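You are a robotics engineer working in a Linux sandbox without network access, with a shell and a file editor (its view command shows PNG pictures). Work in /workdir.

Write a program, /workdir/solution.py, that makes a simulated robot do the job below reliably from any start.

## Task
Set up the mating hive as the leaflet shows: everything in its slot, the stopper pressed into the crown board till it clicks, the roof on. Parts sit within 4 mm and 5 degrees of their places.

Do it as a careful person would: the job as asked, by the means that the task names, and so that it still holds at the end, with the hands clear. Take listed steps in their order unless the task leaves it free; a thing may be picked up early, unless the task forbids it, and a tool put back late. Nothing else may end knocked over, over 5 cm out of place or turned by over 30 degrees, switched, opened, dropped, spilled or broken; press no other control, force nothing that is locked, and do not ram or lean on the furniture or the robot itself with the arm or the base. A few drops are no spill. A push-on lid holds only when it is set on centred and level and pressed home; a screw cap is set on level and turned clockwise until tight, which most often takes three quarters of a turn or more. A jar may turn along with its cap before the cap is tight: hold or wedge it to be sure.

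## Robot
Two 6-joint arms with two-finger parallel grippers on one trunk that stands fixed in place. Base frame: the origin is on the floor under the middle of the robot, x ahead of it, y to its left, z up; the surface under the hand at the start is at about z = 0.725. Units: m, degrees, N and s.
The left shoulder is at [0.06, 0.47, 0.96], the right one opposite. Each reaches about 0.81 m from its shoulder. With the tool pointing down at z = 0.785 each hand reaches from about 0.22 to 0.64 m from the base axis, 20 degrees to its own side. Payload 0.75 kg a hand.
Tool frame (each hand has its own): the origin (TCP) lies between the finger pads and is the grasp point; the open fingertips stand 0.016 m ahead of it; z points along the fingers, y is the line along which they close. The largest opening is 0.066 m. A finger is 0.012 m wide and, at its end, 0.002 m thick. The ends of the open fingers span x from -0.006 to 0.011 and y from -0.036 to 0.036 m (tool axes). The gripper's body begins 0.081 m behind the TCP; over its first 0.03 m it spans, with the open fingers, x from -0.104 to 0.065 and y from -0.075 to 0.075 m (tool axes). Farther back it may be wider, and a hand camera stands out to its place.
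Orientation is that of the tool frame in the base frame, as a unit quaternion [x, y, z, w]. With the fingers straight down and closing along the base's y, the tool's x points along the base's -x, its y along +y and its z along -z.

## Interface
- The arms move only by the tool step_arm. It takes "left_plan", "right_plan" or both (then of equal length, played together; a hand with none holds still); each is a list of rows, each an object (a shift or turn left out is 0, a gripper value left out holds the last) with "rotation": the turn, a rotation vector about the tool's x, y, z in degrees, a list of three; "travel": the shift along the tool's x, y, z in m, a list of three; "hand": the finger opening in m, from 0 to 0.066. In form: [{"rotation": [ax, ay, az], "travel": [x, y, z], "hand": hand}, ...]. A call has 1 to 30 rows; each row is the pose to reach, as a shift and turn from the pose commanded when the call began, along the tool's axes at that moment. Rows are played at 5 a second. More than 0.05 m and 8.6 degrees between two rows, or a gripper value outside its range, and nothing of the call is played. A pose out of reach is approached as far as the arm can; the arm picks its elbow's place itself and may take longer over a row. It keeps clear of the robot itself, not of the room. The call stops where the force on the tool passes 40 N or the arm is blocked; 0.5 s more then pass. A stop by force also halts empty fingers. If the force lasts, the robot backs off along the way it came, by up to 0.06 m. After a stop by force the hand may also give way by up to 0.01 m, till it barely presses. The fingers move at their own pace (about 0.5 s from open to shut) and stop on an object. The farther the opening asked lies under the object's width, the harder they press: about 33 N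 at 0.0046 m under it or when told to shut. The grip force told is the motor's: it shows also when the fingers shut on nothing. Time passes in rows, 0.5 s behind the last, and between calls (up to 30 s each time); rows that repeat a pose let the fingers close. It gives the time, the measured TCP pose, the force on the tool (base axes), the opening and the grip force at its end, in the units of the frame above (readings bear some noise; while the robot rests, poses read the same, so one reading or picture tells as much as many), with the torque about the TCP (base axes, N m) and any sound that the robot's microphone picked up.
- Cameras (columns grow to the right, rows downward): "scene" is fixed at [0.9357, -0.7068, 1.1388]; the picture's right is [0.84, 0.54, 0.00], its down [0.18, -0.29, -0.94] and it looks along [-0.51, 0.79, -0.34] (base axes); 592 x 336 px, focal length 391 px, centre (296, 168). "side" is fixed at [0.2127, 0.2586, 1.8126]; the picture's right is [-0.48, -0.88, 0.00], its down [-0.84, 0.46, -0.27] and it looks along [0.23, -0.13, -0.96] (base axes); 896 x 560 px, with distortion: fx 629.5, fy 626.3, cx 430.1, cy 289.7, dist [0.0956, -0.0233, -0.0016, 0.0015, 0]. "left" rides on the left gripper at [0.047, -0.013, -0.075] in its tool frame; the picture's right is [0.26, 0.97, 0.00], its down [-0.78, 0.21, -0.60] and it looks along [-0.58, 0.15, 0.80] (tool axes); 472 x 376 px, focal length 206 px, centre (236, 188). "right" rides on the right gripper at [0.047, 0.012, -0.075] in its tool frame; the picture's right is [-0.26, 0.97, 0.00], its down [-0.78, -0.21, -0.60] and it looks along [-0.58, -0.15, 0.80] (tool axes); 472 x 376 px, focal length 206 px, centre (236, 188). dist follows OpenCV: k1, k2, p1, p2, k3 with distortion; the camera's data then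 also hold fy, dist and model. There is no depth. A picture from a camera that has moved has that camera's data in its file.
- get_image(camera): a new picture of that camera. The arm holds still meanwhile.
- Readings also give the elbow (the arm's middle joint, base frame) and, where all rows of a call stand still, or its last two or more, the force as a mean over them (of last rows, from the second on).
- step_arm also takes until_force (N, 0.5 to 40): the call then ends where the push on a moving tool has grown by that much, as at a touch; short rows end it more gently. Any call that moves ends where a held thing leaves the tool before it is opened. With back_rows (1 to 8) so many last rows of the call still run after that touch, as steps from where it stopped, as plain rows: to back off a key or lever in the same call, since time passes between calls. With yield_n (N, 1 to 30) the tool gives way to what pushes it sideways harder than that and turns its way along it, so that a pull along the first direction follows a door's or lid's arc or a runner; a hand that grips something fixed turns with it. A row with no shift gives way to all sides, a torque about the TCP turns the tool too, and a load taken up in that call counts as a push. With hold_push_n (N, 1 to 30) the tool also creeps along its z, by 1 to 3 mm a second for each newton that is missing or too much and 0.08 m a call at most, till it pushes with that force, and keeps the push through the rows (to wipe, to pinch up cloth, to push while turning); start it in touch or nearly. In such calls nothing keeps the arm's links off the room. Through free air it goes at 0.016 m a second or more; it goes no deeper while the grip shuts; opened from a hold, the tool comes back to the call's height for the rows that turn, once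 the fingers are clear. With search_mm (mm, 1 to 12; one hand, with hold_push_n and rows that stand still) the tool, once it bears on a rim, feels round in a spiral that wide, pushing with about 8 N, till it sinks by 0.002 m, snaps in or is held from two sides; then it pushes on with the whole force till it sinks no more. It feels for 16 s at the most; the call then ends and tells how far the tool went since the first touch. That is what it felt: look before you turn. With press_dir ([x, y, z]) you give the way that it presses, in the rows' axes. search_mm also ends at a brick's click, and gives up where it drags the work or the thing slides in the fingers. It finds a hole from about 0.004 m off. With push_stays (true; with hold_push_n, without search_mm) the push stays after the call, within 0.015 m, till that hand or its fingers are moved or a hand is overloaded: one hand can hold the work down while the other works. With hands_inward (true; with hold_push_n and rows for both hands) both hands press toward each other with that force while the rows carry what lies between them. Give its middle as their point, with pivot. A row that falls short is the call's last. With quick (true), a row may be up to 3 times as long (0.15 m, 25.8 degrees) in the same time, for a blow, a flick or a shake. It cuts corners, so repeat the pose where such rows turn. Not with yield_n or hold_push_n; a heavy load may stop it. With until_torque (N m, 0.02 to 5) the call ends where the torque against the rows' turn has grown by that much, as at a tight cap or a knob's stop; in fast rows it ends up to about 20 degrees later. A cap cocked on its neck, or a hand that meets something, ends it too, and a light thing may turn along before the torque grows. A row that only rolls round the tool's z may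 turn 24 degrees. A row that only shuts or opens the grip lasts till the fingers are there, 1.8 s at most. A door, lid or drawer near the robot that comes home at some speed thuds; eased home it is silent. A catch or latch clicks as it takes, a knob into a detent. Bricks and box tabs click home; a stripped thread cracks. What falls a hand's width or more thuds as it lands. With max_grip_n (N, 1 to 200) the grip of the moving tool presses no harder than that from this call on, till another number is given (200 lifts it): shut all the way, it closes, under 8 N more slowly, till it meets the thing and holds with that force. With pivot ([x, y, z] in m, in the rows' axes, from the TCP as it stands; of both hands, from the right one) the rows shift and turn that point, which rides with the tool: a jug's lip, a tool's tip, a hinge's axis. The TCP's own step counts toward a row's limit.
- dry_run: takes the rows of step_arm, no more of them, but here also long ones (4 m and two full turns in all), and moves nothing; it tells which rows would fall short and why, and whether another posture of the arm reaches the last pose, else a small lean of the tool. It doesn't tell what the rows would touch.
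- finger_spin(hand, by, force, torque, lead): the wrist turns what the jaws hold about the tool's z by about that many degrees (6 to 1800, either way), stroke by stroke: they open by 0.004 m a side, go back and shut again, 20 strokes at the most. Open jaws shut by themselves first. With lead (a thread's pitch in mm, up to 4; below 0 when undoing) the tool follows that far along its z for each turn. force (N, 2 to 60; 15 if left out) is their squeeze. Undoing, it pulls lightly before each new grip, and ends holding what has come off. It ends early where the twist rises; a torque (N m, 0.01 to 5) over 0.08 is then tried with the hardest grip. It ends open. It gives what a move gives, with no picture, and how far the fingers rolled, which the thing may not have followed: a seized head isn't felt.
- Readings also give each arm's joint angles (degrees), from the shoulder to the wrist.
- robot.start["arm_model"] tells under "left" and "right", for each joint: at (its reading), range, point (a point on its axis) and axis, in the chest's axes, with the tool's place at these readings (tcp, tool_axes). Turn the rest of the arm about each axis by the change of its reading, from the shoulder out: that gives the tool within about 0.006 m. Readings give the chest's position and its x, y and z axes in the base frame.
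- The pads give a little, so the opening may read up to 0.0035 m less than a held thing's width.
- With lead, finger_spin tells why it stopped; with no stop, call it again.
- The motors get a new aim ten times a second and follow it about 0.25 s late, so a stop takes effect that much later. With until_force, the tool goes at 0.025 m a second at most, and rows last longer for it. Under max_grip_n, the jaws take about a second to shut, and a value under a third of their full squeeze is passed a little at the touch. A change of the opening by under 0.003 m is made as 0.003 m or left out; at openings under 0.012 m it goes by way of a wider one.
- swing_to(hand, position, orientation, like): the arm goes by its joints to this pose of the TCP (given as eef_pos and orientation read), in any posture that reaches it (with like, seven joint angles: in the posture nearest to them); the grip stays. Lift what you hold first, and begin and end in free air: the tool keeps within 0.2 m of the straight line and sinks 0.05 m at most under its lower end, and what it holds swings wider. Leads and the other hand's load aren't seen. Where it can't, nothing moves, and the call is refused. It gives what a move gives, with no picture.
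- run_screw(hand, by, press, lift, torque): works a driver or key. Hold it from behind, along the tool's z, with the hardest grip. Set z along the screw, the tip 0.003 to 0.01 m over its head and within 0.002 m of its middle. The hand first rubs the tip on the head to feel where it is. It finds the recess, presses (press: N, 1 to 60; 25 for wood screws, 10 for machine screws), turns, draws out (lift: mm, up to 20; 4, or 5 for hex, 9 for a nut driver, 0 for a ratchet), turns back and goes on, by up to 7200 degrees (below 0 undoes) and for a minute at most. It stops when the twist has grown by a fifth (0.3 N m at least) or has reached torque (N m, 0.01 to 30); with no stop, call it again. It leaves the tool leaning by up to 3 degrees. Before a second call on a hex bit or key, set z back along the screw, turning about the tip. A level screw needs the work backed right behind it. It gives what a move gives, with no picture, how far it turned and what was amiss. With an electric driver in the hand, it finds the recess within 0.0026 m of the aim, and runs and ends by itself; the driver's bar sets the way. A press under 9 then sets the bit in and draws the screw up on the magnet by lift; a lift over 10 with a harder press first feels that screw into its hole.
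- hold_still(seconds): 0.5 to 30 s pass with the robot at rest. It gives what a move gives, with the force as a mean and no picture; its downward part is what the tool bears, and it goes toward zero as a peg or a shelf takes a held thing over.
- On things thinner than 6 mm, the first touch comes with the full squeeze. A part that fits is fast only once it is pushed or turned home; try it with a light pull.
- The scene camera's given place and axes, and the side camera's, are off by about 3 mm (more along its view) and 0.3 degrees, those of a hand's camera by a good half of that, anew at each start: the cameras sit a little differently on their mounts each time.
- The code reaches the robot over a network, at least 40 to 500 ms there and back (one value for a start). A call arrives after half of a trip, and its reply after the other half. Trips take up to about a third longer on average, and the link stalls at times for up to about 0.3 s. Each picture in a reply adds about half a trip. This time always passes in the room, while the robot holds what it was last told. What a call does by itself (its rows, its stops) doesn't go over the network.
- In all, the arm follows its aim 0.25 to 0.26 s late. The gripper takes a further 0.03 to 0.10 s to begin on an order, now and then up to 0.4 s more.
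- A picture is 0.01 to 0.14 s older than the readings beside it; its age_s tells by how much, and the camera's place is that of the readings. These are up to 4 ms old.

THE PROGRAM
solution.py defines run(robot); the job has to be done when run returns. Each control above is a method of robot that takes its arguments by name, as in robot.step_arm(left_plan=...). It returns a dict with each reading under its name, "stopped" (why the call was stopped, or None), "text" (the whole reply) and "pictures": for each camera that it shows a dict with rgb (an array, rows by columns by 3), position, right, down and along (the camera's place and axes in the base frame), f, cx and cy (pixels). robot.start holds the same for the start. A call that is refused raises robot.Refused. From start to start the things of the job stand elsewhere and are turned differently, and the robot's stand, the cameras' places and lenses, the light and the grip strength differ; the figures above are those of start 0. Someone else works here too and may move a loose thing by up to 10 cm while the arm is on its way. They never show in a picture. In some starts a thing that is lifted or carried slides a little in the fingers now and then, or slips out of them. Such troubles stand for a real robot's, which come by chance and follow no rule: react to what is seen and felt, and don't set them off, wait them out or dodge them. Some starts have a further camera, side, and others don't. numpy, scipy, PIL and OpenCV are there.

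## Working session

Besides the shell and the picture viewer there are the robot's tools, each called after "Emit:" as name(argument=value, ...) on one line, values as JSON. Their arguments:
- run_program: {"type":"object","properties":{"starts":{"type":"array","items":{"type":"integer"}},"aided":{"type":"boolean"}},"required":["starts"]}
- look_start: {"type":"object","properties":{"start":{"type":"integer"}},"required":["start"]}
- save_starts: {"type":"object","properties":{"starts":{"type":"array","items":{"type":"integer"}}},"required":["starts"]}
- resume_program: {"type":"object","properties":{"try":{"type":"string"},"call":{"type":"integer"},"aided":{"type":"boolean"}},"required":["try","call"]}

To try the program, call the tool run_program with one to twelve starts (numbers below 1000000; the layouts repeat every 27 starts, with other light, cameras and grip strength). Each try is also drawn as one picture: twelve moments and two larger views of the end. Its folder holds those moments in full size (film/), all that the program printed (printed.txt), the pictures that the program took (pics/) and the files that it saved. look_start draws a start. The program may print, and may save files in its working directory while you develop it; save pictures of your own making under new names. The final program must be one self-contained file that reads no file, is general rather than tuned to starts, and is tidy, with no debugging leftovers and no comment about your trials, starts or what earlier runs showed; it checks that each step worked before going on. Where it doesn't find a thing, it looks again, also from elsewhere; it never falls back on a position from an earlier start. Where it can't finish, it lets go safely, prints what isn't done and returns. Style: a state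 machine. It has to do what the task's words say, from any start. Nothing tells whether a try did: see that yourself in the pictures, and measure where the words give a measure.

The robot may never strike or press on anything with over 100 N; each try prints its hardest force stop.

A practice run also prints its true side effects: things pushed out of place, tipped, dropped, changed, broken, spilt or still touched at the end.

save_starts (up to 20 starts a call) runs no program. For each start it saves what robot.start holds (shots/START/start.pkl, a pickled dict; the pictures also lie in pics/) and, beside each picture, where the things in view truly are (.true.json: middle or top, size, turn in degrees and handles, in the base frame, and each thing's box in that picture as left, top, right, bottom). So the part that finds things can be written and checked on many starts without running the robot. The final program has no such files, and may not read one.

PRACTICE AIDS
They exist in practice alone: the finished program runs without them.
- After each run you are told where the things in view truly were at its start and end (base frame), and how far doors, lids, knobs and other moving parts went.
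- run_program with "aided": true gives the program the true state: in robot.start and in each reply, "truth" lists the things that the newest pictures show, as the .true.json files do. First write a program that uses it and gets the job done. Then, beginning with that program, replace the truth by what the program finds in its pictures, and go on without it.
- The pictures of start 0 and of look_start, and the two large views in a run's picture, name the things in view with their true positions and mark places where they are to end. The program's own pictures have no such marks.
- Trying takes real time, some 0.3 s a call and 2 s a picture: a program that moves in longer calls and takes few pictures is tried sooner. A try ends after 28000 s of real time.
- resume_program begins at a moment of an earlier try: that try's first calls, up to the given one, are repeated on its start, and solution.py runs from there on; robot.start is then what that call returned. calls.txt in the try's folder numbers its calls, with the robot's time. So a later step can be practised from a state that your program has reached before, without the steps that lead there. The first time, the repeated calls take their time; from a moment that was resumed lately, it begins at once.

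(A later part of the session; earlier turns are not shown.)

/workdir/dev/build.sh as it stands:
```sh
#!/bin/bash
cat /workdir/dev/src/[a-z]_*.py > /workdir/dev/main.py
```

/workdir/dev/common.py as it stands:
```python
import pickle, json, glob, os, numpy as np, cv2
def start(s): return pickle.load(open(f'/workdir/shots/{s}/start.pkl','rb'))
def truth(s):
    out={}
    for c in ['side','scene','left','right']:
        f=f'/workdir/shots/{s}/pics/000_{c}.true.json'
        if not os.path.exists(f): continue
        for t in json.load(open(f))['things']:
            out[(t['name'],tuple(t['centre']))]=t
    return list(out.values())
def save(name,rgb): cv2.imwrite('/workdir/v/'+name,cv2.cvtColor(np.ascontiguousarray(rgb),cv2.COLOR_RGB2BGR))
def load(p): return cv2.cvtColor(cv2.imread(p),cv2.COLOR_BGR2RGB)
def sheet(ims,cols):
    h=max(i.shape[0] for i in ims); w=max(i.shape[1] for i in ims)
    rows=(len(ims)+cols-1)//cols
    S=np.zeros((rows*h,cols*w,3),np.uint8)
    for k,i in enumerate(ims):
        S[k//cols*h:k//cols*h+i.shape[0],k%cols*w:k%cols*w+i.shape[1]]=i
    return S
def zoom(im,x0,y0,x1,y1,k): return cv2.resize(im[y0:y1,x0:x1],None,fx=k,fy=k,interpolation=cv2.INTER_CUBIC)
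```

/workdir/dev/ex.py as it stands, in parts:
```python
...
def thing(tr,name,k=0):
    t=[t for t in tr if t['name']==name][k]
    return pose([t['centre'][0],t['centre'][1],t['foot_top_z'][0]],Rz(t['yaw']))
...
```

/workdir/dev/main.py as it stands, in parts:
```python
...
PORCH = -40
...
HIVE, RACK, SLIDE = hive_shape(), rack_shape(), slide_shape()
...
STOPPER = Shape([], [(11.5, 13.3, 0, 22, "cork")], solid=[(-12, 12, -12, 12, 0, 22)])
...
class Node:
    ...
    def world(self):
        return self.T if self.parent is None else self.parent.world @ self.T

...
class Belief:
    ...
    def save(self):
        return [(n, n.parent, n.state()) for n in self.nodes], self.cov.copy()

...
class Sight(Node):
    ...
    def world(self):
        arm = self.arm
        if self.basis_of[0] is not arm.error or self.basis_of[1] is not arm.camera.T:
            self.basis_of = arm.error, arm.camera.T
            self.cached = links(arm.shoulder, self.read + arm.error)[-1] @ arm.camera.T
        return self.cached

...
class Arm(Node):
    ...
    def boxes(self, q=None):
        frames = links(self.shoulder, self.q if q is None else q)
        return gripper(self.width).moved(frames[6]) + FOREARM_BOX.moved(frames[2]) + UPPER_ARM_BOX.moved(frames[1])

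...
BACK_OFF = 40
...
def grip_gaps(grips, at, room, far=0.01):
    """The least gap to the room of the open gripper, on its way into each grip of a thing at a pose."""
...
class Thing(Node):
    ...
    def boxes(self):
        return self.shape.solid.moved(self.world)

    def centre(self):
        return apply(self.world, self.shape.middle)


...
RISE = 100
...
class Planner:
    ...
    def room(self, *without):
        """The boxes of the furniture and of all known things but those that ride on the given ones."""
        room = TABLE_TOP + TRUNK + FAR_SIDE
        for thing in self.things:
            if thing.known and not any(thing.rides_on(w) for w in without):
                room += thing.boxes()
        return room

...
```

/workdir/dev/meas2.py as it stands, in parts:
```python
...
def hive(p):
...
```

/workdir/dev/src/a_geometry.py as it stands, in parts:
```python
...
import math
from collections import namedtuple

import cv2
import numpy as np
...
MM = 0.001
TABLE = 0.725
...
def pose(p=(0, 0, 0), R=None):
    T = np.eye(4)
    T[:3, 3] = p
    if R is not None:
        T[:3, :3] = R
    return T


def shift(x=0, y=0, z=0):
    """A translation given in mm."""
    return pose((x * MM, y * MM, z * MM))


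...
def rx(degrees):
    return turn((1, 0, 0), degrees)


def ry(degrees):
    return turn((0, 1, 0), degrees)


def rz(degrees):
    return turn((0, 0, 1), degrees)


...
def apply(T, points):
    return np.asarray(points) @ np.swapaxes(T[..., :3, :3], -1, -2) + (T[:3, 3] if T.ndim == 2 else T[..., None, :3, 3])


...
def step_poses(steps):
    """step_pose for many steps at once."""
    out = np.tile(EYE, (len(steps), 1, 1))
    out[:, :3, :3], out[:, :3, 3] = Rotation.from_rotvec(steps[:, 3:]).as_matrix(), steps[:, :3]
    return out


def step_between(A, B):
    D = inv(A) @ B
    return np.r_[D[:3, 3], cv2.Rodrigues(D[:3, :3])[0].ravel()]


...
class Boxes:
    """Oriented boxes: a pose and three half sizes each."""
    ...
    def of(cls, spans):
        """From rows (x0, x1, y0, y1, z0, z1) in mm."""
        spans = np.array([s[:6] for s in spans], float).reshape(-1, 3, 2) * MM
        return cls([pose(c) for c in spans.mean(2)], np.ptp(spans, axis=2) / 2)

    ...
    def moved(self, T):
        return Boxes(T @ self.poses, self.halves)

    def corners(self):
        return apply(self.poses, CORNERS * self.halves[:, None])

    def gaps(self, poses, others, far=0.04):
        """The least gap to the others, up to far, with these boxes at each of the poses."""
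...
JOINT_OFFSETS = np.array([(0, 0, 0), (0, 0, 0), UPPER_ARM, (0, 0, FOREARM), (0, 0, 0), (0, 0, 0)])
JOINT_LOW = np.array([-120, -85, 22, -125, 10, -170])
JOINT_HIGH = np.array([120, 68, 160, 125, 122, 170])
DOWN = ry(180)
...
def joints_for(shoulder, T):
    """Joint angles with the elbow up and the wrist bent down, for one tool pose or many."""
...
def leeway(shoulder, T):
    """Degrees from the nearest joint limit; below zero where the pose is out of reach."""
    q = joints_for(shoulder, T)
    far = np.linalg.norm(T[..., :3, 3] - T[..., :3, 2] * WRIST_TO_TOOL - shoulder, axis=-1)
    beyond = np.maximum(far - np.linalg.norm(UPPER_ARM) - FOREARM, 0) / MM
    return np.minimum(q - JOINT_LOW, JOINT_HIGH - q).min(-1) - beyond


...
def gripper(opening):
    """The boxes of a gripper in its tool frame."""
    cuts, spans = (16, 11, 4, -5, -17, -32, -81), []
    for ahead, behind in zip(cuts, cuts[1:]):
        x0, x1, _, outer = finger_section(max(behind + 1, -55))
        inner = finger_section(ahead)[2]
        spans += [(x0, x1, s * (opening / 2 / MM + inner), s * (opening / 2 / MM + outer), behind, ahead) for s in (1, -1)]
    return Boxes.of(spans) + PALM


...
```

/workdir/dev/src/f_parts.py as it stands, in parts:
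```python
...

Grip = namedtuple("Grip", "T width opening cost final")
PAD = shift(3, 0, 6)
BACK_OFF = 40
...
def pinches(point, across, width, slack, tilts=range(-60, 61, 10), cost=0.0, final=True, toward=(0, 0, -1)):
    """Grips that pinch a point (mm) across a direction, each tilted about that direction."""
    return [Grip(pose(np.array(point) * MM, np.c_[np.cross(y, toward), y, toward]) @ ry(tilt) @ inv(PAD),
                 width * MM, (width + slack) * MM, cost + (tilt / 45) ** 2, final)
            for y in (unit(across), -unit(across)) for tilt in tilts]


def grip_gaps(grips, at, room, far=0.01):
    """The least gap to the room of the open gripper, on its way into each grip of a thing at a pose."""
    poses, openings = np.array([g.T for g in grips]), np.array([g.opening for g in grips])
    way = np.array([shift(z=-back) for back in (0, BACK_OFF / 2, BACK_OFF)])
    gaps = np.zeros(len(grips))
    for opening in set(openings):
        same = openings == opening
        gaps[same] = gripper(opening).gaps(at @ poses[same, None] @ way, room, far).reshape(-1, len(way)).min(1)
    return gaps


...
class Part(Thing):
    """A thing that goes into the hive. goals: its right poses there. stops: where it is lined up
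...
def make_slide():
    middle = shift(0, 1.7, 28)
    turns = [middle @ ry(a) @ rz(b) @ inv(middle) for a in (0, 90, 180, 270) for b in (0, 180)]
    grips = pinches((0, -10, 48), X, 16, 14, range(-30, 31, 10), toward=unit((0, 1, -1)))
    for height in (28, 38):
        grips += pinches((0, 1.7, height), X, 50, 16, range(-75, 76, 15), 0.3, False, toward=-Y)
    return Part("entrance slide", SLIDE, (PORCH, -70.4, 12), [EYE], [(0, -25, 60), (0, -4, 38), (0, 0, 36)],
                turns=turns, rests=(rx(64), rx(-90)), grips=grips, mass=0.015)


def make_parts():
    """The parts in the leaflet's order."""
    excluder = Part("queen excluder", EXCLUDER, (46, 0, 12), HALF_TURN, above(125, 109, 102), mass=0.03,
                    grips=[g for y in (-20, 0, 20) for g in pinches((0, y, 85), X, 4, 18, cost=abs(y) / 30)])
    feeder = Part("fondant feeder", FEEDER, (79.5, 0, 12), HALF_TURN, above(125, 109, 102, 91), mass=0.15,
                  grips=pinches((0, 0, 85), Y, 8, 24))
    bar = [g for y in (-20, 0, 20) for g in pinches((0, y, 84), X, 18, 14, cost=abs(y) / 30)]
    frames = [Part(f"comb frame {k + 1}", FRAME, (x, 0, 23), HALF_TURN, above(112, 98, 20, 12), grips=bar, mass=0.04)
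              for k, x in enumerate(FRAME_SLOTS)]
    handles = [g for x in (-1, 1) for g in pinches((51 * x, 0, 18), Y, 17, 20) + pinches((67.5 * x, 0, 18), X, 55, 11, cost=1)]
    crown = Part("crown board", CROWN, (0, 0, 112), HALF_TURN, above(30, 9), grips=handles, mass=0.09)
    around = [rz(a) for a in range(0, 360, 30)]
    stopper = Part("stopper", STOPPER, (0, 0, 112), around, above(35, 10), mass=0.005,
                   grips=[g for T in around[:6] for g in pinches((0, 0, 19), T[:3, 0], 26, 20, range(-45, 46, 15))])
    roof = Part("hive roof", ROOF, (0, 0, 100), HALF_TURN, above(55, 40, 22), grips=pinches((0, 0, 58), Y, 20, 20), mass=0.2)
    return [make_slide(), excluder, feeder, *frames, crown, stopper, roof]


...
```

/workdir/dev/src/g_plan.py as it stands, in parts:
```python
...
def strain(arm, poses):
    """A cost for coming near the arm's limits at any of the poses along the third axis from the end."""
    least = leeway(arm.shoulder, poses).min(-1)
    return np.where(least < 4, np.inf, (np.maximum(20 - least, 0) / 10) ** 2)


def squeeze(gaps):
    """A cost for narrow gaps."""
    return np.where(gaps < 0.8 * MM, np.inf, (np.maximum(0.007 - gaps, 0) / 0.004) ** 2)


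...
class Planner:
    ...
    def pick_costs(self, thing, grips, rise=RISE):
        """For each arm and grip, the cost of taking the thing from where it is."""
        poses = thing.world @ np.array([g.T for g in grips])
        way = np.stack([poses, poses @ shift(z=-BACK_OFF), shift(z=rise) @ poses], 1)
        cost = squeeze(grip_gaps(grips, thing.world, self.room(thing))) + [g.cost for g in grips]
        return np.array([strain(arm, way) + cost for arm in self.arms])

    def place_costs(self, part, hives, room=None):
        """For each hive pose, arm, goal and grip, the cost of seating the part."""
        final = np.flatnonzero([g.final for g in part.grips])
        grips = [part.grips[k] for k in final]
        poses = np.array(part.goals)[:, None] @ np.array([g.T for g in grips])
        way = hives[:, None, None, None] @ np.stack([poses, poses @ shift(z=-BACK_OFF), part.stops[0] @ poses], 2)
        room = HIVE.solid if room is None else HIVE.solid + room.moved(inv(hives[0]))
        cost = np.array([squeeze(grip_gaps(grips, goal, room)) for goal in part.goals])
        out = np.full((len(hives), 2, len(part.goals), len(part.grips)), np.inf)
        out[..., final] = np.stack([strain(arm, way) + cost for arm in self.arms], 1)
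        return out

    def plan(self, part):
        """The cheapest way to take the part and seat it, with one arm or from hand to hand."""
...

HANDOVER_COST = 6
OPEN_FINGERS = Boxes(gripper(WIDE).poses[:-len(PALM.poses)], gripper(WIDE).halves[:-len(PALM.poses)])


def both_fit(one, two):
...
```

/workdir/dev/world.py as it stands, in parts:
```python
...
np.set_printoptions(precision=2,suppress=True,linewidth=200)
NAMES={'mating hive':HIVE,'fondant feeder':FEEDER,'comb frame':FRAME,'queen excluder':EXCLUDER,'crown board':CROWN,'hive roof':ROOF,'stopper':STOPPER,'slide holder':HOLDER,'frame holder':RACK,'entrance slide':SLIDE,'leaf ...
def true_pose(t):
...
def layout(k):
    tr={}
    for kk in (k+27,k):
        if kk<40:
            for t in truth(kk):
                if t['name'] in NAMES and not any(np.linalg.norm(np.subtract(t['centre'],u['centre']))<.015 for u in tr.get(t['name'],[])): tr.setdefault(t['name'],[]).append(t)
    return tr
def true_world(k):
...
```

```bash
cd /workdir/dev; cat >> world.py <<'E'
def topmap(P,extra=(),k=430):
    im=np.full((int(.75*k),int(1.3*k),3),60,np.uint8)
    def px(p): return np.stack([(.65-p[...,1])*k,(.85-p[...,0])*k],-1).astype(np.int32)
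    col={'mating':(230,200,60),'entran':(255,60,60),'queen ':(60,200,90),'fondan':(240,240,240),'comb f':(250,230,180),'crown ':(200,160,110),'stoppe':(255,160,60),'hive r':(60,150,160),'frame ':(130,90,60),'slide ':(170,120,80),'leafle':(200,200,200)}
    for t in sorted([t for t in P.things if t.known],key=lambda t:t.centre()[2]):
        for c in t.boxes().corners(): cv2.fillConvexPoly(im,cv2.convexHull(px(c)),col[t.name[:6]])
    for B in extra:
        for c in B.corners(): cv2.polylines(im,[cv2.convexHull(px(c))],True,(255,0,255),1)
    for a in P.arms: cv2.circle(im,tuple(map(int,px(a.shoulder))),int(.58*k),(100,100,255),1)
    return im
E
cat > p2.py <<'E'
from world import *
ims=[]
for k in (0,4,5,10,11,13,1,9,21):
    P,parts=true_world(k); im=topmap(P); s=parts[0]
    poses=s.world@np.array([g.T for g in s.grips]); gaps=grip_gaps(s.grips,s.world,P.room(s))
    way=np.stack([poses, poses @ shift(z=-BACK_OFF), shift(z=RISE) @ poses], 1)
    lw=np.max([leeway(a.shoulder,way).min(1) for a in P.arms],0)
    print(k,s.centre(),layout(k)['entrance slide'][0]['yaw'],[(round(g*1000),round(l)) for g,l in zip(gaps,lw) if l>0 and g>-.015 or g>0.001])
    cv2.putText(im,str(k),(5,20),0,.7,(255,255,255),2); ims.append(im)
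save('a.png',sheet(ims,3))
E
python3 p2.py
```

```text
0 [ 0.63 -0.28  0.73] -98.0 [(2, -106), (3, -50), (0, 1), (-4, 12), (-9, 16), (-13, 16), (-13, 15), (-8, 16), (-4, 11), (3, -2), (3, -56), (7, -98), (7, -42), (-2, 4), (-5, 14), (-9, 16), (-14, 16), (-14, 16), (-9, 17), (-4, 13), (-1, 2), (7, -48)]
4 [ 0.24 -0.27  0.73] 172.0 [(-11, 20), (-8, 6), (-11, 16), (-14, 4), (-9, 21), (-8, 6), (-10, 15), (-15, 3)]
5 [ 0.61 -0.02  0.73] -148.0 []
10 [ 0.58 -0.06  0.73] -115.0 [(2, -121), (3, -90), (3, -66), (3, -44), (2, -32), (2, -46), (3, -68), (5, -116), (4, -86), (7, -63), (6, -29), (7, -44), (7, -65)]
11 [ 0.63 -0.04  0.73] -70.0 [(2, -223), (3, -167), (3, -113), (2, -68), (3, -119), (3, -173), (7, -217), (7, -159), (3, -105), (7, -60), (8, -111), (7, -164)]
13 [ 0.26 -0.21  0.73] 179.0 [(-6, 1), (-5, 9), (-6, 8), (-8, 24), (-8, 35), (-8, 26), (-13, 17), (-11, 6), (-8, 8), (-8, 12), (-8, 23), (-4, 8), (-6, 10), (-6, 10), (-6, 3), (-6, 9), (-6, 10), (-6, 26), (-8, 35), (-8, 26), (-12, 16), (-11, 6), (-8, 8), (-8, 12), (-6, 22), (-6, 9), (-6, 9), (-6, 10)]
1 [ 0.32 -0.16  0.73] 89.0 [(1, 18), (-7, 20), (-2, 19), (-6, 18), (-11, 20)]
9 [0.35 0.06 0.73] 42.0 [(2, -30), (2, 3), (-4, 26), (2, -2), (2, 2), (3, -31), (6, -42), (7, -27), (7, 5), (-8, 25), (7, 4), (7, -29)]
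21 [ 0.27 -0.12  0.73] -103.0 [(-11, 32), (-10, 28), (1, 29), (-13, 31), (-3, 33), (2, 29), (-9, 32)]
```

View /workdir/v/a.png

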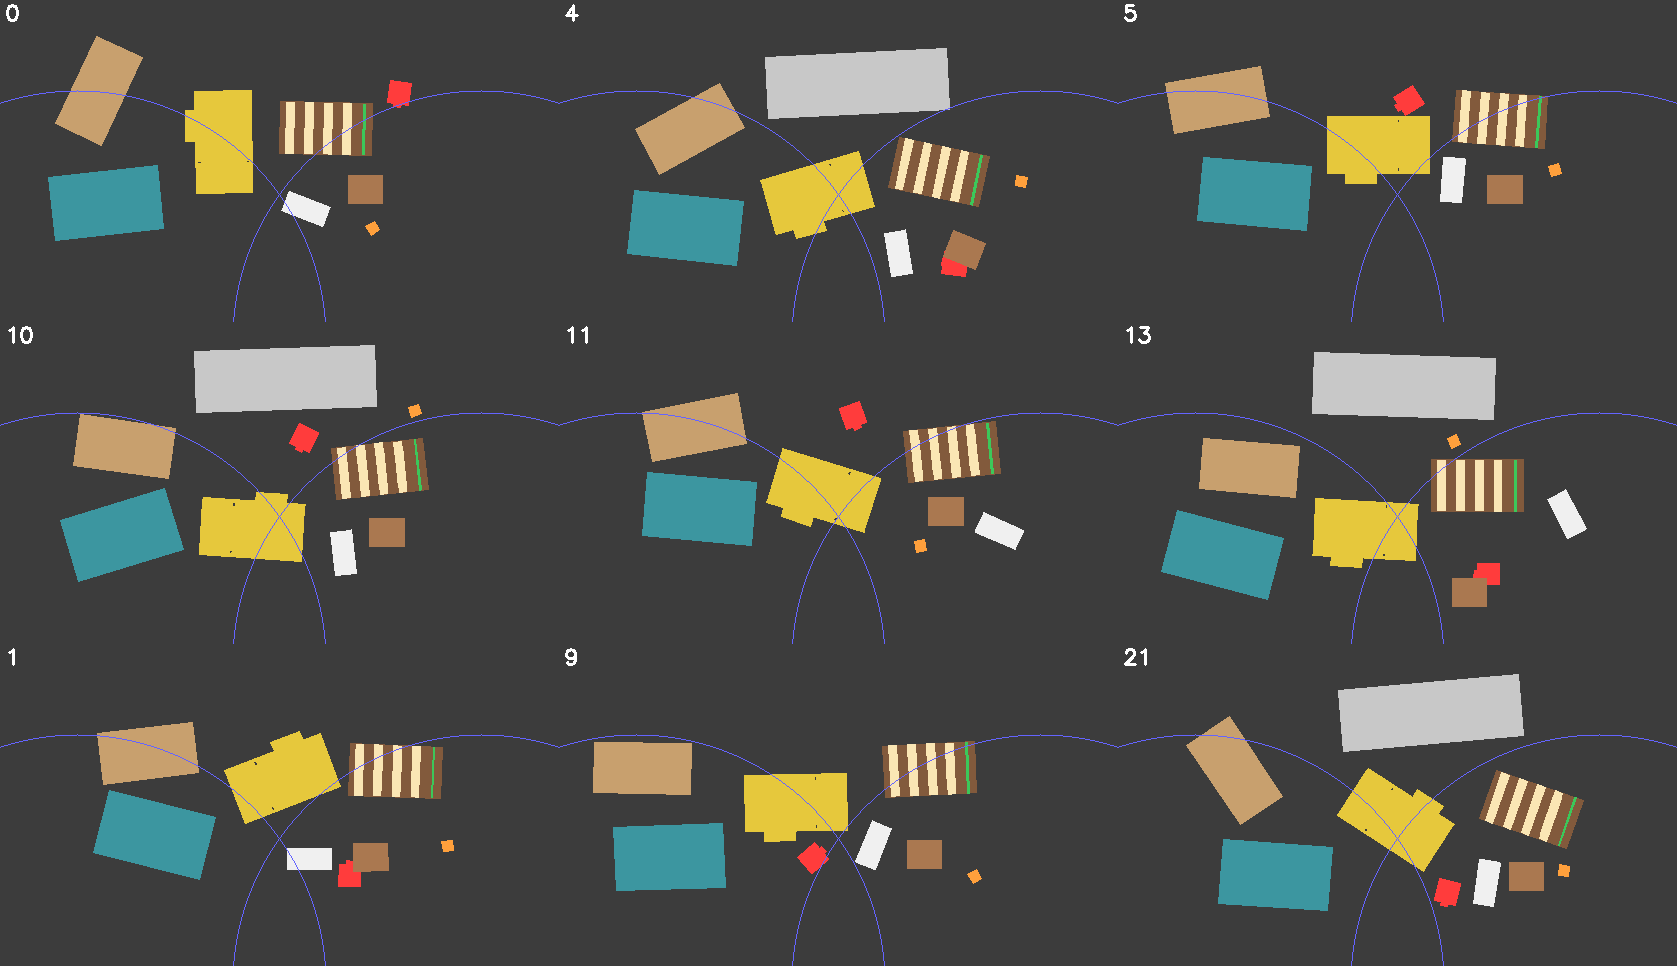

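```bash
cd /workdir/dev; python3 - <<'E'
s=open('src/f_parts.py').read()
s=s.replace('Grip = namedtuple("Grip", "T width opening cost final")','Grip = namedtuple("Grip", "T width opening cost final")\nRELEASE = 5 * MM')
s=s.replace('''def grip_gaps(grips, at, room, far=0.01):
    """The least gap to the room of the open gripper, on its way into each grip of a thing at a pose."""
    poses, openings = np.array([g.T for g in grips]), np.array([g.opening for g in grips])
''','''def grip_gaps(grips, at, room, leaving=False, far=0.008):
    """The least gap to the room of the gripper on its way into, or out of, each grip of a thing at a pose."""
    poses = np.array([g.T for g in grips])
    openings = np.array([g.width + RELEASE - 2 * MM if leaving else g.opening for g in grips])
''')
s=s.replace('''    for height in (28, 38):
        grips += pinches((0, 1.7, height), X, 50, 16, range(-75, 76, 15), 0.3, False, toward=-Y)
''','''    for height, skew, roll in product((18, 28, 38, 47), (0, -11, 11, -22, 22), (0, -12, 12)):
        R = (ry(skew) @ rz(roll))[:3, :3]
        cost = ((height - 33) / 15) ** 2 + (skew / 12) ** 2 + (roll / 9) ** 2
        grips += pinches((0, 2.5, height), R @ X, 50, 16, range(-78, 79, 13), cost, False, toward=R @ -Y)
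''')
s=s.replace("pinches((0, 0, 85), Y, 8, 24)","pinches((0, 0, 85), Y, 8, 24) + pinches((0, 0, 90), Y, 8, 24, cost=0.5)")
s=s.replace("pinches((0, y, 84), X, 18, 14","pinches((0, y, 85), X, 18, 14")
open('src/f_parts.py','w').write(s)
s=open('src/a_geometry.py').read()
s=s.replace("from collections import namedtuple\n","from collections import namedtuple\nfrom itertools import product\n")
s=s.replace("cuts, spans = (16, 11, 4, -5, -17, -32, -81), []","cuts, spans = (16, 12, 7, 1, -6, -17, -32, -81), []")
open('src/a_geometry.py','w').write(s)
s=open('src/g_plan.py').read()
s=s.replace("cost = np.array([squeeze(grip_gaps(grips, goal, room)) for goal in part.goals])","cost = np.array([squeeze(grip_gaps(grips, goal, room, True) + 0.002) for goal in part.goals])")
s=s.replace('''        cost = squeeze(grip_gaps(grips, thing.world, self.room(thing))) + [g.cost for g in grips]
        return np.array([strain(arm, way) + cost for arm in self.arms])
''','''        cost = np.array([strain(arm, way) for arm in self.arms]) + [g.cost for g in grips]
        within = np.flatnonzero(np.isfinite(cost).any(0))
        if len(within):
            cost[:, within] += squeeze(grip_gaps([grips[k] for k in within], thing.world, self.room(thing)))
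        return cost
''')
open('src/g_plan.py','w').write(s)
E
./build.sh
cat > p2.py <<'E'
from world import *
for k in range(27):
    P,parts=true_world(k); s=parts[0]; t0=time.time()
    a=P.pick_costs(s,s.grips); P.hive.known=False
    b=P.pick_costs(s,s.grips)
    print(k,s.centre(),a.min(1),np.isfinite(a).sum(1),b.min(1),np.isfinite(b).sum(1),'%.2f'%(time.time()-t0))
print([len(p.grips) for p in parts])
E
python3 p2.py
```

```text
0 [ 0.63 -0.28  0.73] [ inf 2.62] [ 0 39] [ inf 2.62] [ 0 39] 0.07
1 [ 0.32 -0.16  0.73] [ inf 1.81] [0 2] [ inf 1.81] [0 2] 0.25
2 [ 0.29 -0.01  0.73] [0.64 0.19] [ 62 139] [0.64 0.19] [ 62 139] 0.19
3 [ 0.33 -0.21  0.76] [ inf 1.08] [  0 296] [ inf 1.08] [  0 296] 0.15
4 [ 0.24 -0.27  0.73] [inf inf] [0 0] [inf inf] [0 0] 0.18
5 [ 0.61 -0.02  0.73] [inf inf] [0 0] [inf inf] [0 0] 0.00
6 [ 0.27 -0.35  0.73] [ inf 0.86] [  0 166] [ inf 0.86] [  0 166] 0.11
7 [ 0.39 -0.4   0.73] [ inf 0.19] [  0 248] [ inf 0.19] [  0 248] 0.25
8 [ 0.25 -0.32  0.73] [ inf 0.11] [  0 142] [ inf 0.11] [  0 142] 0.15
9 [0.35 0.06 0.73] [2.43 4.98] [53  8] [0.19 3.37] [164  29] 0.12
10 [ 0.58 -0.06  0.73] [inf inf] [0 0] [ inf 8.42] [ 0 10] 0.02
11 [ 0.63 -0.04  0.73] [inf inf] [0 0] [inf inf] [0 0] 0.00
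12 [ 0.4  -0.37  0.73] [ inf 0.83] [  0 138] [ inf 0.83] [  0 138] 0.16
13 [ 0.26 -0.21  0.73] [ inf 6.39] [ 0 16] [ inf 6.39] [ 0 16] 0.18
14 [ 0.3  -0.33  0.75] [ inf 0.44] [  0 399] [ inf 0.44] [  0 407] 0.11
15 [ 0.31 -0.46  0.73] [ inf 0.12] [  0 323] [ inf 0.12] [  0 323] 0.18
16 [ 0.26 -0.07  0.73] [2.09 0.11] [ 24 159] [2.09 0.11] [ 24 159] 0.24
17 [ 0.44 -0.43  0.73] [ inf 0.11] [  0 127] [ inf 0.11] [  0 127] 0.17
18 [ 0.3  -0.12  0.73] [3.41 0.19] [ 14 151] [1.27 0.11] [ 65 246] 0.20
19 [ 0.52 -0.41  0.73] [ inf 0.11] [  0 169] [ inf 0.11] [  0 169] 0.21
20 [ 0.27 -0.31  0.73] [ inf 0.39] [  0 222] [ inf 0.39] [  0 222] 0.19
21 [ 0.27 -0.12  0.73] [6.94 2.32] [1 7] [6.25 2.32] [ 3 67] 0.24
22 [ 0.54 -0.35  0.73] [ inf 0.86] [  0 149] [ inf 0.86] [  0 149] 0.09
23 [ 0.28 -0.42  0.73] [ inf 1.08] [  0 139] [ inf 1.08] [  0 139] 0.13
24 [ 0.29 -0.5   0.73] [ inf 0.11] [  0 128] [ inf 0.11] [  0 128] 0.11
25 [ 0.41 -0.4   0.73] [ inf 0.44] [  0 159] [ inf 0.44] [  0 159] 0.12
26 [ 0.59 -0.41  0.73] [ inf 0.93] [ 0 73] [ inf 0.93] [ 0 73] 0.14
[1368, 78, 22, 78, 78, 78, 78, 94, 84, 20]
```

```bash
cd /workdir/dev; cat > /tmp/a.py <<'E'
import sys; sys.path.insert(0,'/workdir/dev')
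from common import *
ims=[]
for s in (4,31,13,1,3,14):
    st=start(s)
    for c in ('right','scene','left'):
        t=[t for t in json.load(open(f'/workdir/shots/{s}/pics/000_{c}.true.json'))['things'] if t['name']=='entrance slide']
        im=st['pictures'][c]['rgb']
        if not t: ims.append(np.zeros((270,270,3),np.uint8)); continue
        b=t[0]['box']; x,y=(b[0]+b[2])//2,(b[1]+b[3])//2
        im=np.pad(im,((45,45),(45,45),(0,0))); ims.append(zoom(im,x,y,x+90,y+90,3))
    print(s,t, [t for t in truth(s) if t['name'] in('slide holder','entrance slide')])
save('a.png',sheet(ims,6))
E
python3 /tmp/a.py
```

```text
Traceback (most recent call last):
  File "/tmp/a.py", line 10, in <module>
    b=t[0]['box']; x,y=(b[0]+b[2])//2,(b[1]+b[3])//2
      ~~~~^^^^^^^
KeyError: 'box'
```

View /workdir/v/a.png

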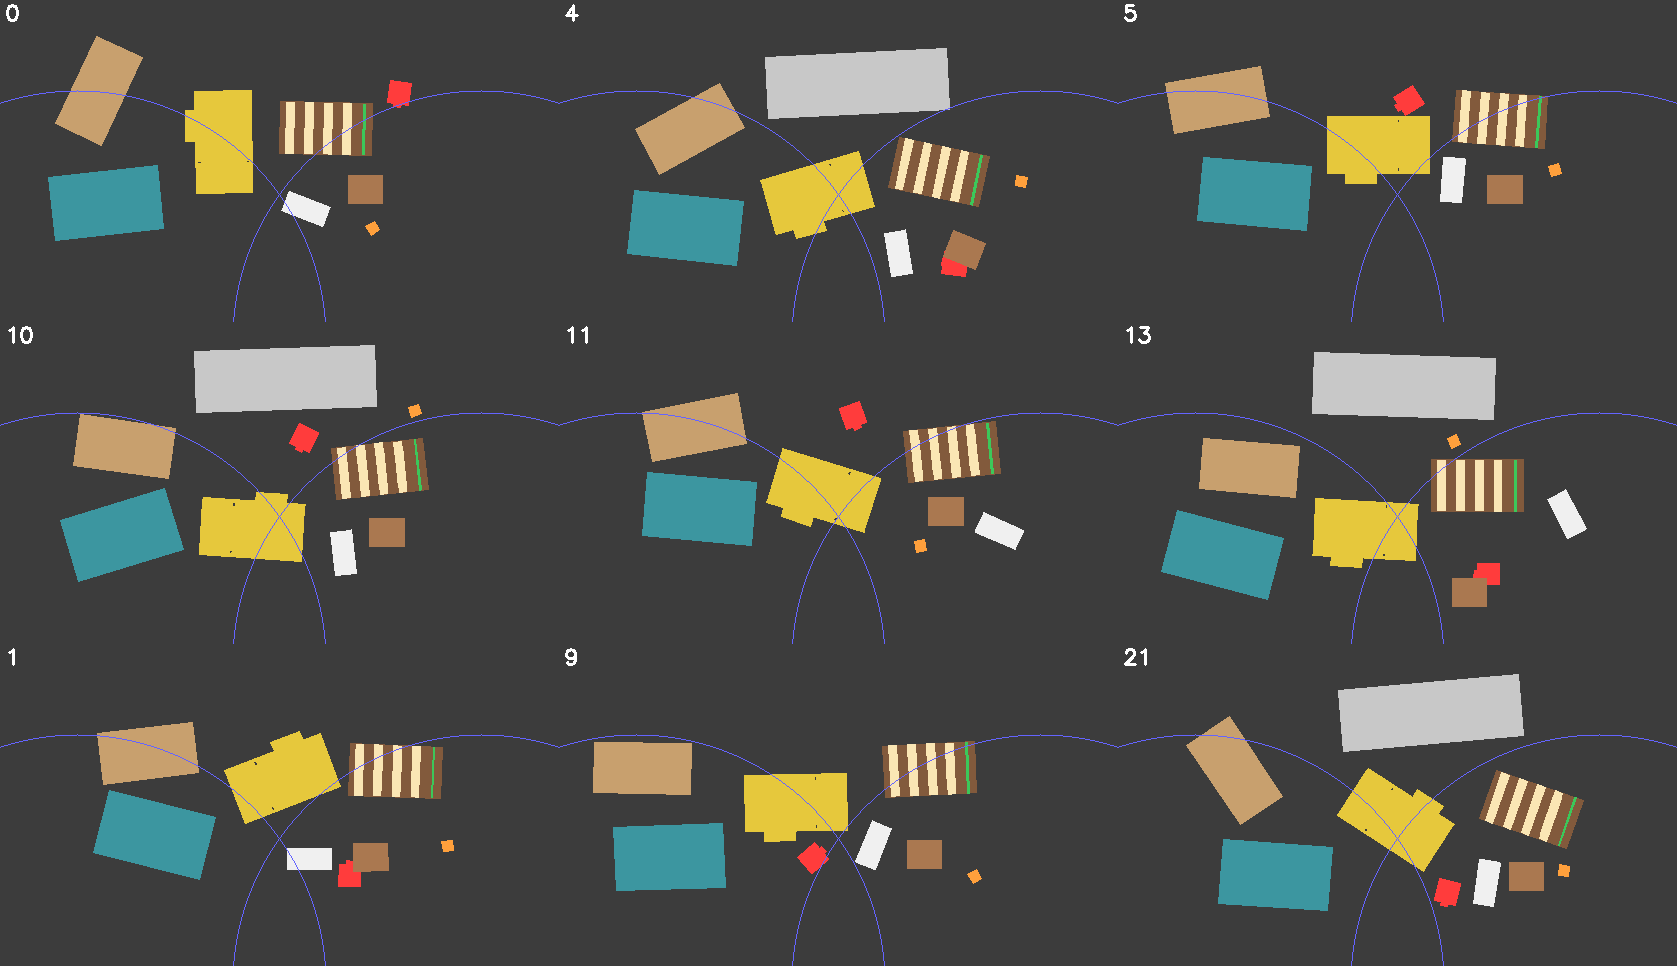

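```bash
cd /workdir/dev; sed -i "s/if t\['name'\]=='entrance slide'\]/if t['name']=='entrance slide' and 'box' in t]/; s/print(s,t, /print(s, /" /tmp/a.py; python3 /tmp/a.py
```

```text
4 [{'name': 'entrance slide', 'centre': [0.236, -0.269, 0.734], 'size': [0.05, 0.022, 0.056], 'yaw': 172.0, 'tilt': 81, 'foot_top_z': [0.719, 0.75]}, {'name': 'slide holder', 'centre': [0.268, -0.293, 0.741], 'size': [0.065, 0.08, 0.032], 'yaw': -22.0, 'tilt': 0, 'foot_top_z': [0.725, 0.757], 'box': [158, 0, 214, 10]}]
31 [{'name': 'entrance slide', 'centre': [0.236, -0.269, 0.734], 'size': [0.05, 0.022, 0.056], 'yaw': 172.0, 'tilt': 81, 'foot_top_z': [0.719, 0.75], 'box': [168, 0, 193, 6]}, {'name': 'slide holder', 'centre': [0.268, -0.293, 0.741], 'size': [0.065, 0.08, 0.032], 'yaw': -22.0, 'tilt': 0, 'foot_top_z': [0.725, 0.757], 'box': [147, 0, 210, 45]}]
13 [{'name': 'entrance slide', 'centre': [0.264, -0.214, 0.73], 'size': [0.05, 0.022, 0.056], 'yaw': 179.0, 'tilt': 64, 'foot_top_z': [0.708, 0.753], 'box': [132, 0, 179, 30]}, {'name': 'slide holder', 'centre': [0.22, -0.167, 0.741], 'size': [0.065, 0.08, 0.032], 'yaw': 0.0, 'tilt': 0, 'foot_top_z': [0.725, 0.757]}]
1 [{'name': 'entrance slide', 'centre': [0.309, -0.163, 0.73], 'size': [0.05, 0.022, 0.056], 'yaw': 89.0, 'tilt': 64, 'foot_top_z': [0.708, 0.753], 'box': [270, 4, 306, 54]}, {'name': 'slide holder', 'centre': [0.354, -0.212, 0.741], 'size': [0.065, 0.08, 0.032], 'yaw': 1.0, 'tilt': 0, 'foot_top_z': [0.725, 0.757], 'box': [235, 44, 285, 94]}]
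3 [{'name': 'entrance slide', 'centre': [0.326, -0.215, 0.755], 'size': [0.05, 0.022, 0.056], 'yaw': 87.0, 'tilt': 35, 'foot_top_z': [0.726, 0.784], 'box': [207, 12, 250, 66]}, {'name': 'slide holder', 'centre': [0.337, -0.243, 0.741], 'size': [0.065, 0.08, 0.032], 'yaw': 11.0, 'tilt': 0, 'foot_top_z': [0.725, 0.757], 'box': [179, 14, 249, 92]}]
14 [{'name': 'entrance slide', 'centre': [0.302, -0.327, 0.746], 'size': [0.05, 0.022, 0.056], 'yaw': -32.0, 'tilt': 111, 'foot_top_z': [0.724, 0.767], 'box': [177, 57, 210, 99]}, {'name': 'slide holder', 'centre': [0.29, -0.28, 0.741], 'size': [0.065, 0.08, 0.032], 'yaw': 33.0, 'tilt': 0, 'foot_top_z': [0.725, 0.757], 'box': [194, 26, 247, 93]}]
```

View /workdir/v/a.png

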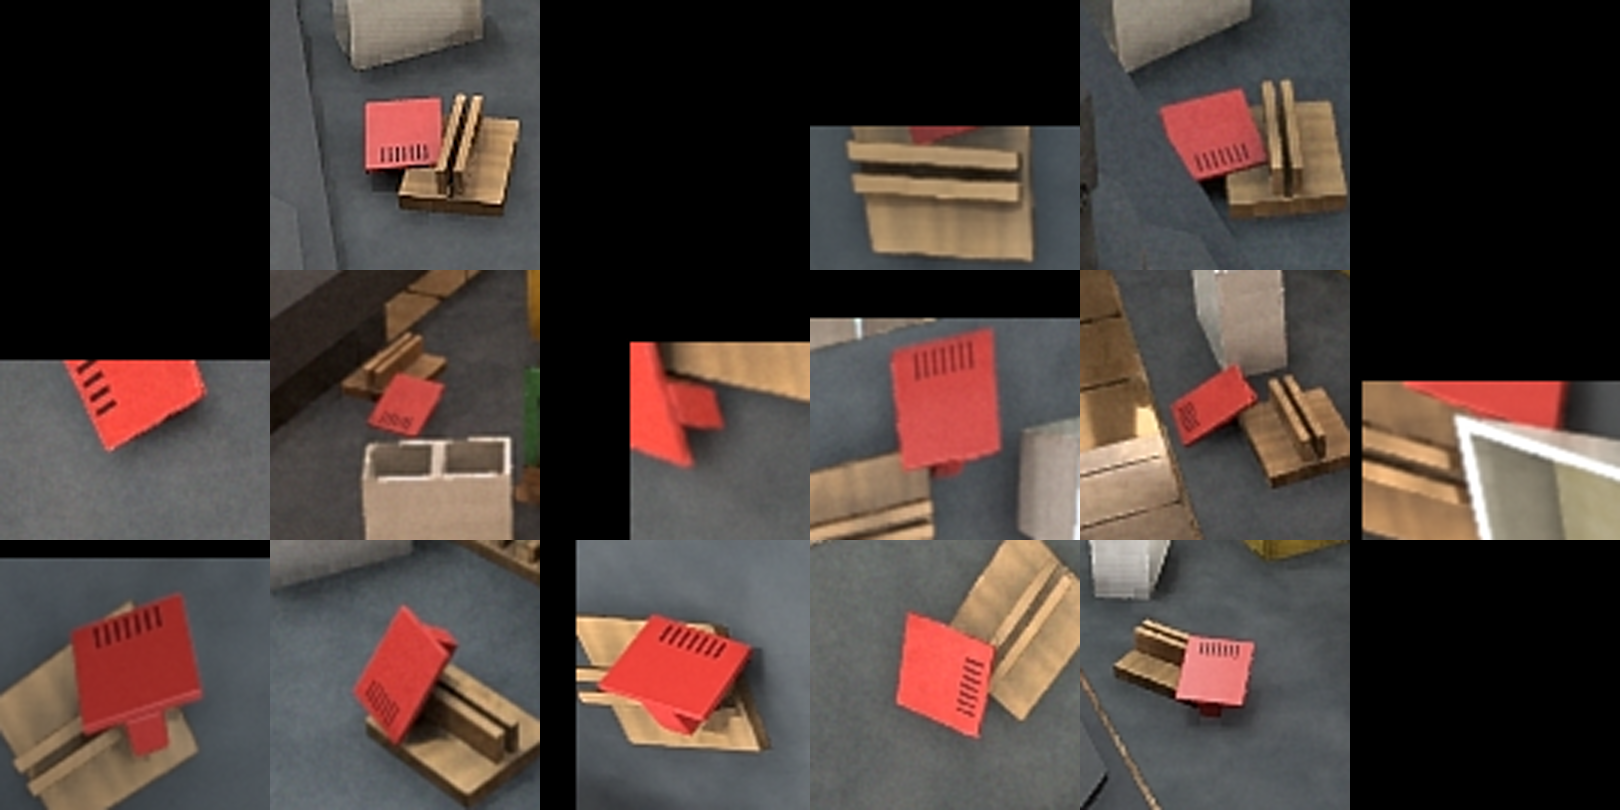

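```bash
cd /workdir/dev; python3 - <<'E'
s=open('src/f_parts.py').read()
s=s.replace('''    return Part("entrance slide"''','''    for (y, z, length, lean), x in product(((1.7, 28, 56, 0), (-2.1, 30.6, 60, 26)), (0, -5, 5)):
        R = rx(lean)[:3, :3]
        grips += pinches((x, y, z), R @ Z, length, 66 - length, range(-56, 57, 8), 3 + lean / 10, False, toward=R @ -Y)
    return Part("entrance slide"''')
s=s.replace("range(-78, 79, 13), cost, False","range(-84, 85, 12), cost, False")
s=s.replace("product((18, 28, 38, 47),","product((18, 28, 38, 48),")
open('src/f_parts.py','w').write(s)
s=open('src/a_geometry.py').read()
s=s.replace("JOINT_HIGH = np.array([120, 68, 160, 125, 122, 170])","JOINT_HIGH = np.array([120, 71.5, 160, 125, 125, 174])\nLEEWAY_SCALE = np.array([1, 3, 1, 1, 1.5, 1.5])")
s=s.replace("JOINT_LOW = np.array([-120, -85, 22, -125, 10, -170])","JOINT_LOW = np.array([-120, -85, 20, -125, 8, -174])")
s=s.replace("np.minimum(q - JOINT_LOW, JOINT_HIGH - q).min(-1) - beyond","(np.minimum(q - JOINT_LOW, JOINT_HIGH - q) * LEEWAY_SCALE).min(-1) - beyond")
s=s.replace('"""Degrees from the nearest joint limit;','"""Roughly the degrees left to the nearest joint limit;')
open('src/a_geometry.py','w').write(s)

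s=open('src/g_plan.py').read()
s=s.replace('''

HANDOVER_COST = 6
''','''
    def carry(self, goal):
        """The cheapest way to carry the hive level to a pose: cost, arm, grip and the hive's poses."""
        hive, room = self.hive, self.room(self.hive)
        start, poses = hive.world, np.array([g.T for g in hive.grips])
        ends = self.pick_costs(hive, hive.grips, 20) + squeeze(grip_gaps(hive.grips, goal, room))
        ends += [strain(arm, goal @ poses[:, None] @ shift(z=-BACK_OFF)[None]) for arm in self.arms]
        angle, options = math.degrees(step_between(start, goal)[5]), []
        for swing, height in product((angle, angle - math.copysign(360, angle)), (25, 50, 85, 125)):
            shares = np.linspace(0, 1, int(abs(swing) / 4 + np.linalg.norm(goal[:3, 3] - start[:3, 3]) / 0.015) + 3)
            level = [pose((goal - start)[:3, 3] * s) @ start @ rz(swing * s) @ shift(z=height) for s in shares]
            way = np.array([start, *level, goal])
            if HIVE_BLOCK.gaps(way[1:-1], room, 0.01).min() < 0.006:
                continue
            cost = ends + [strain(arm, way @ poses[:, None]) for arm in self.arms] + height / 60 + abs(swing) / 120
            options += [(cost[a, g], a, g, way) for a, g in zip(*np.nonzero(np.isfinite(cost)))]
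        for cost, a, g, way in sorted(options, key=lambda option: option[0]):
            arm, grip = self.arms[a], hive.grips[g]
            steady = np.abs(np.diff(joints_for(arm.shoulder, way @ grip.T), axis=0)).max() < 45
            if steady and gripper(grip.width).gaps(way @ grip.T, room).min() > 0.008:
                return cost, arm, grip, way
        return np.inf, None, None, None

    def effort(self, parts, bound=np.inf):
        """The cost of seating the parts in turn, with the hive where it is thought to be."""
        total = 0
        for part in parts:
            total += min(self.plan(part).cost, 2 * HOPELESS if part is parts[0] else HOPELESS)
            part.known = False
            if total > bound:
                break
        for part in parts:
            part.known = True
        return total

    def station(self, parts):
        """A better place for the hive to take the parts, as carry gives it, or None."""
        hive, start, room = self.hive, self.hive.T, self.room(self.hive)
        least, choice = self.effort(parts) - MOVING_COST, None
        edge = max(0.225, min(t.boxes().corners()[..., 0].min() for t in self.things if t.known) - 0.02)
        spots = step_poses(self.rng.uniform((0.28, -0.25, TABLE, 0, 0, -math.pi), (0.55, 0.25, TABLE, 0, 0, math.pi), (12000, 6)))
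        spots = spots[apply(spots, HIVE.hull)[..., 0].min(1) > edge]
        spots = spots[HIVE_BLOCK.gaps(spots @ shift(z=20), room, 0.02) > 0.014][:900]
        guess = np.linalg.norm(spots[:, :3, 3] - start[:3, 3], axis=1) * 4
        hive.known = False
        for part in parts:
            cap = 2 * HOPELESS if part is parts[0] else HOPELESS
            if part.shape is not STOPPER:
                guess += np.minimum(self.rough_costs(part, spots, part is parts[0]), cap)
            part.known = False
        for thing in (hive, *parts):
            thing.known = True
        tried = []
        for k in np.argsort(guess):
            if guess[k] > least or len(tried) >= 14:
                break
            if any(np.abs(apply(spots[k], HIVE.hull) - apply(T, HIVE.hull)).max() < 0.025 for T in tried):
                continue
            carry = self.carry(spots[k])
            if carry[0] < least:
                tried.append(spots[k])
                hive.T = spots[k]
                cost = carry[0] + self.effort(parts, least - carry[0])
                hive.T = start
                if cost < least:
                    least, choice = cost, carry
        return choice

    def rough_costs(self, part, spots, thorough):
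        """A quick guess at the cost of a part for each of many poses of the hive."""
        pick = self.pick_costs(part, part.grips)
        final = np.flatnonzero([g.final for g in part.grips])
        place = self.place_costs(part, spots).min(2)
        taken = np.tile(pick.min(1), (len(spots), 1))
        for a, costs in enumerate(pick if thorough else ()):
            taken[:, a] = np.inf
            for g in np.argsort(costs)[:40:4]:
                hand = gripper(part.grips[g].opening).moved(part.world @ part.grips[g].T)
                taken[:, a] = np.minimum(taken[:, a], costs[g] + squeeze(HIVE_BLOCK.gaps(spots, hand, 0.01)))
        direct = (pick[:, final] + place[:, :, final]).min((1, 2))
        return np.minimum(direct, (taken + place.min(2)[:, ::-1]).min(1) + HANDOVER_COST)


HANDOVER_COST, MOVING_COST, HOPELESS = 6, 3, 25
HIVE_BLOCK = Boxes.of([(-119, 119, -66, 66, 0, 118), (PORCH - 36, PORCH + 36, -88, -66, 0, 44)])
''')
s=s.replace('''        out = np.full((len(hives), 2, len(part.goals), len(part.grips)), np.inf)
''','''        out = np.full((len(hives), 2, len(part.goals), len(part.grips)), np.inf, np.float32)
''')
open('src/g_plan.py','w').write(s)
E
./build.sh
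cat > p3.py <<'E'
from world import *
ims=[]
for k in map(int,sys.argv[1:]):
    P,parts=true_world(k); parts=[p for p in parts if p.known]; t0=time.time(); e0=P.effort(parts)
    c=P.station(parts); t1=time.time()-t0; extra=[]
    if c: extra=[HIVE_BLOCK.moved(P.hive.T)]; P.hive.T=c[3][-1]
    ims.append(topmap(P,extra,300)); cv2.putText(ims[-1],str(k),(5,20),0,.7,(255,255,255),2)
    out=[]
    for p in parts:
        pl=P.plan(p); out.append('%4.1f%s'%(pl.cost,pl.arm.name[0]+('h' if pl.arm is not pl.placer else ' '))); p.known=False
    print('%2d %5.1f'%(k,e0),'carry %4.1f %s h%3.0f'%(c[0],c[1].name[0],(c[3][1][2,3]-TABLE)*1000) if c else 'stay             ',P.hive.T[:2,3],' '.join(out),'%.1fs'%t1,flush=True)
save('a%s.png'%sys.argv[1],sheet(ims,4))
E
(OMP_NUM_THREADS=1 python3 p3.py $(seq 0 12) > /tmp/o1 2>&1 & OMP_NUM_THREADS=1 python3 p3.py $(seq 13 26) > /tmp/o2 2>&1; wait); cat /tmp/o1 /tmp/o2
```

```text
 0 183.7 carry  0.8 l h 25 [0.41 0.11]  infl   1.6r   0.2l   4.1r   1.0r   1.1r   0.8r   0.0l   0.5r   0.0l  11.3s
 1  60.4 carry  1.4 r h 25 [ 0.46 -0.  ]  infl   0.2r   1.8l   1.5r   0.2r   0.2r   0.2r   0.0l   0.1r   0.2l  6.8s
 2 114.1 carry  2.7 l h125 [0.52 0.09]  6.5lh  6.4r   2.0l   4.4l   2.3r   2.4r   1.3r   0.0l   1.0r   0.2l  8.9s
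 3  80.7 carry  0.7 l h 25 [0.39 0.1 ]  7.2rh  0.5r   0.2l   2.9r   0.6r   0.4r   0.4r   0.0l   0.4r   0.0l  8.5s
 4  77.5 carry  0.9 l h 25 [ 0.36 -0.01]  infl   0.0r   0.2r   1.0r   0.0r   0.0r   0.0r   0.0l   0.0r   0.0l  7.3s
 5 131.2 carry  3.5 l h125 [0.41 0.01]  infl   0.0r   0.0r   2.9r   0.5r   0.2r   0.0r   0.0l   0.1r   0.1l  5.0s
 6  83.7 carry  2.1 l h 50 [ 0.35 -0.  ]  6.8rh  0.0r   1.0r   1.5r   0.1r   0.0r   0.0r   0.0l   0.0r   0.0l  7.1s
 7   9.2 stay              [0.4  0.01]  6.4rh  0.0r   0.0r   2.1r   0.2r   0.3r   0.0r   0.0l   0.1r   0.0l  3.2s
 8  40.3 carry  0.6 l h 25 [0.37 0.09]  6.3rh  0.2r   0.0l   2.1l   0.7r   0.5r   0.4r   0.0l   0.4r   0.3l  5.4s
 9 161.4 carry  0.6 l h 25 [0.5  0.07]  9.1lh  2.0r   4.5l   infl   4.6r   2.3r   1.0r   0.0l   1.0r   0.1l  16.8s
10 102.6 carry  1.7 l h 25 [0.34 0.04]  infl   0.0r   0.0r   2.9r   0.5r   0.1r   0.0r   0.0l   0.1r   0.0l  8.9s
11 134.5 carry  1.0 l h 25 [0.43 0.08]  infl   0.6r   4.2r   infl   3.0r   1.6r   0.5r   0.0l   0.4r   0.0l  14.2s
12 165.4 carry  0.9 l h 25 [0.44 0.04]  7.0rh  0.4r   infl   2.1r   0.5r   0.6r   0.4r   0.0l   0.4r   0.0l  13.3s
13 105.5 carry  1.1 l h 25 [ 0.36 -0.  ]  infl   0.0r   0.0r   1.7r   0.1r   0.1r   0.0r   0.0l   0.1r   0.0l  11.2s
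14  35.6 carry  0.9 r h 25 [ 0.4 -0. ]  7.8rh  0.0r   0.0r   1.5r   0.2r   0.1r   0.0r   1.0l   0.1r   0.0l  6.3s
15  35.3 carry  0.4 l h 25 [ 0.35 -0.  ]  6.3rh  0.0r   0.0r   1.5r   0.0r   0.0r   0.0r   0.0l   0.0r   0.0l  3.9s
16 156.4 carry  2.7 l h125 [0.5  0.09]  9.0lh  9.5rh  1.0l   3.3r   2.1r   2.5r   2.3r   0.0l   1.0r   0.1l  11.5s
17   9.0 stay              [ 0.37 -0.05]  6.3rh  0.0r   0.0r   1.5r   0.1r   0.0r   0.0r   0.2l   0.2r   0.8l  3.0s
18  61.5 carry  0.8 l h 25 [0.36 0.03]  6.4rh  0.1r   0.0r   1.5r   0.2r   0.1r   0.0r   0.0l   0.1r   0.0l  5.7s
19  76.9 carry  0.8 r h 25 [ 0.39 -0.01]  6.4rh  0.0r   0.0r   1.5r   0.1r   0.1r   0.0r   0.0l   0.0r   0.0l  8.5s
20  87.3 carry  0.8 l h 25 [0.36 0.06]  6.7rh  0.2r   0.0l   1.5r   0.2r   0.2r   0.2r   0.0l   0.1r   0.0l  9.7s
21 152.2 carry  1.4 l h 25 [ 0.39 -0.01]  8.6rh  0.0r   0.0r   1.5r   0.1r   0.1r   0.0r   0.0l   0.0r   0.0l  10.3s
22 201.0 carry  2.0 l h 25 [0.44 0.04]  6.8rh  0.2r   0.7r  11.5rh  2.3r   1.0r   0.4r   0.0l   0.4r   0.0l  12.6s
23  34.4 carry  0.8 r h 25 [ 0.39 -0.01]  7.1rh  0.0r   0.0r   1.5r   0.1r   0.1r   0.0r   0.0l   0.0r   0.0l  7.1s
24  77.8 carry  0.9 r h 25 [ 0.39 -0.01]  6.4rh  0.0r   0.0r   1.5r   0.1r   0.1r   0.0r   0.0l   0.0r   0.0l  6.7s
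25  11.2 stay              [0.4  0.01]  6.6rh  0.0r   0.5r   3.2r   0.5r   0.2r   0.0r   0.0l   0.1r   0.0l  1.9s
26  78.7 carry  3.2 r h125 [ 0.4 -0.1]  7.2rh  0.0r   0.0r   2.3r   0.0r   0.0r   0.0r   1.5l   0.0r   infl  8.0s
```

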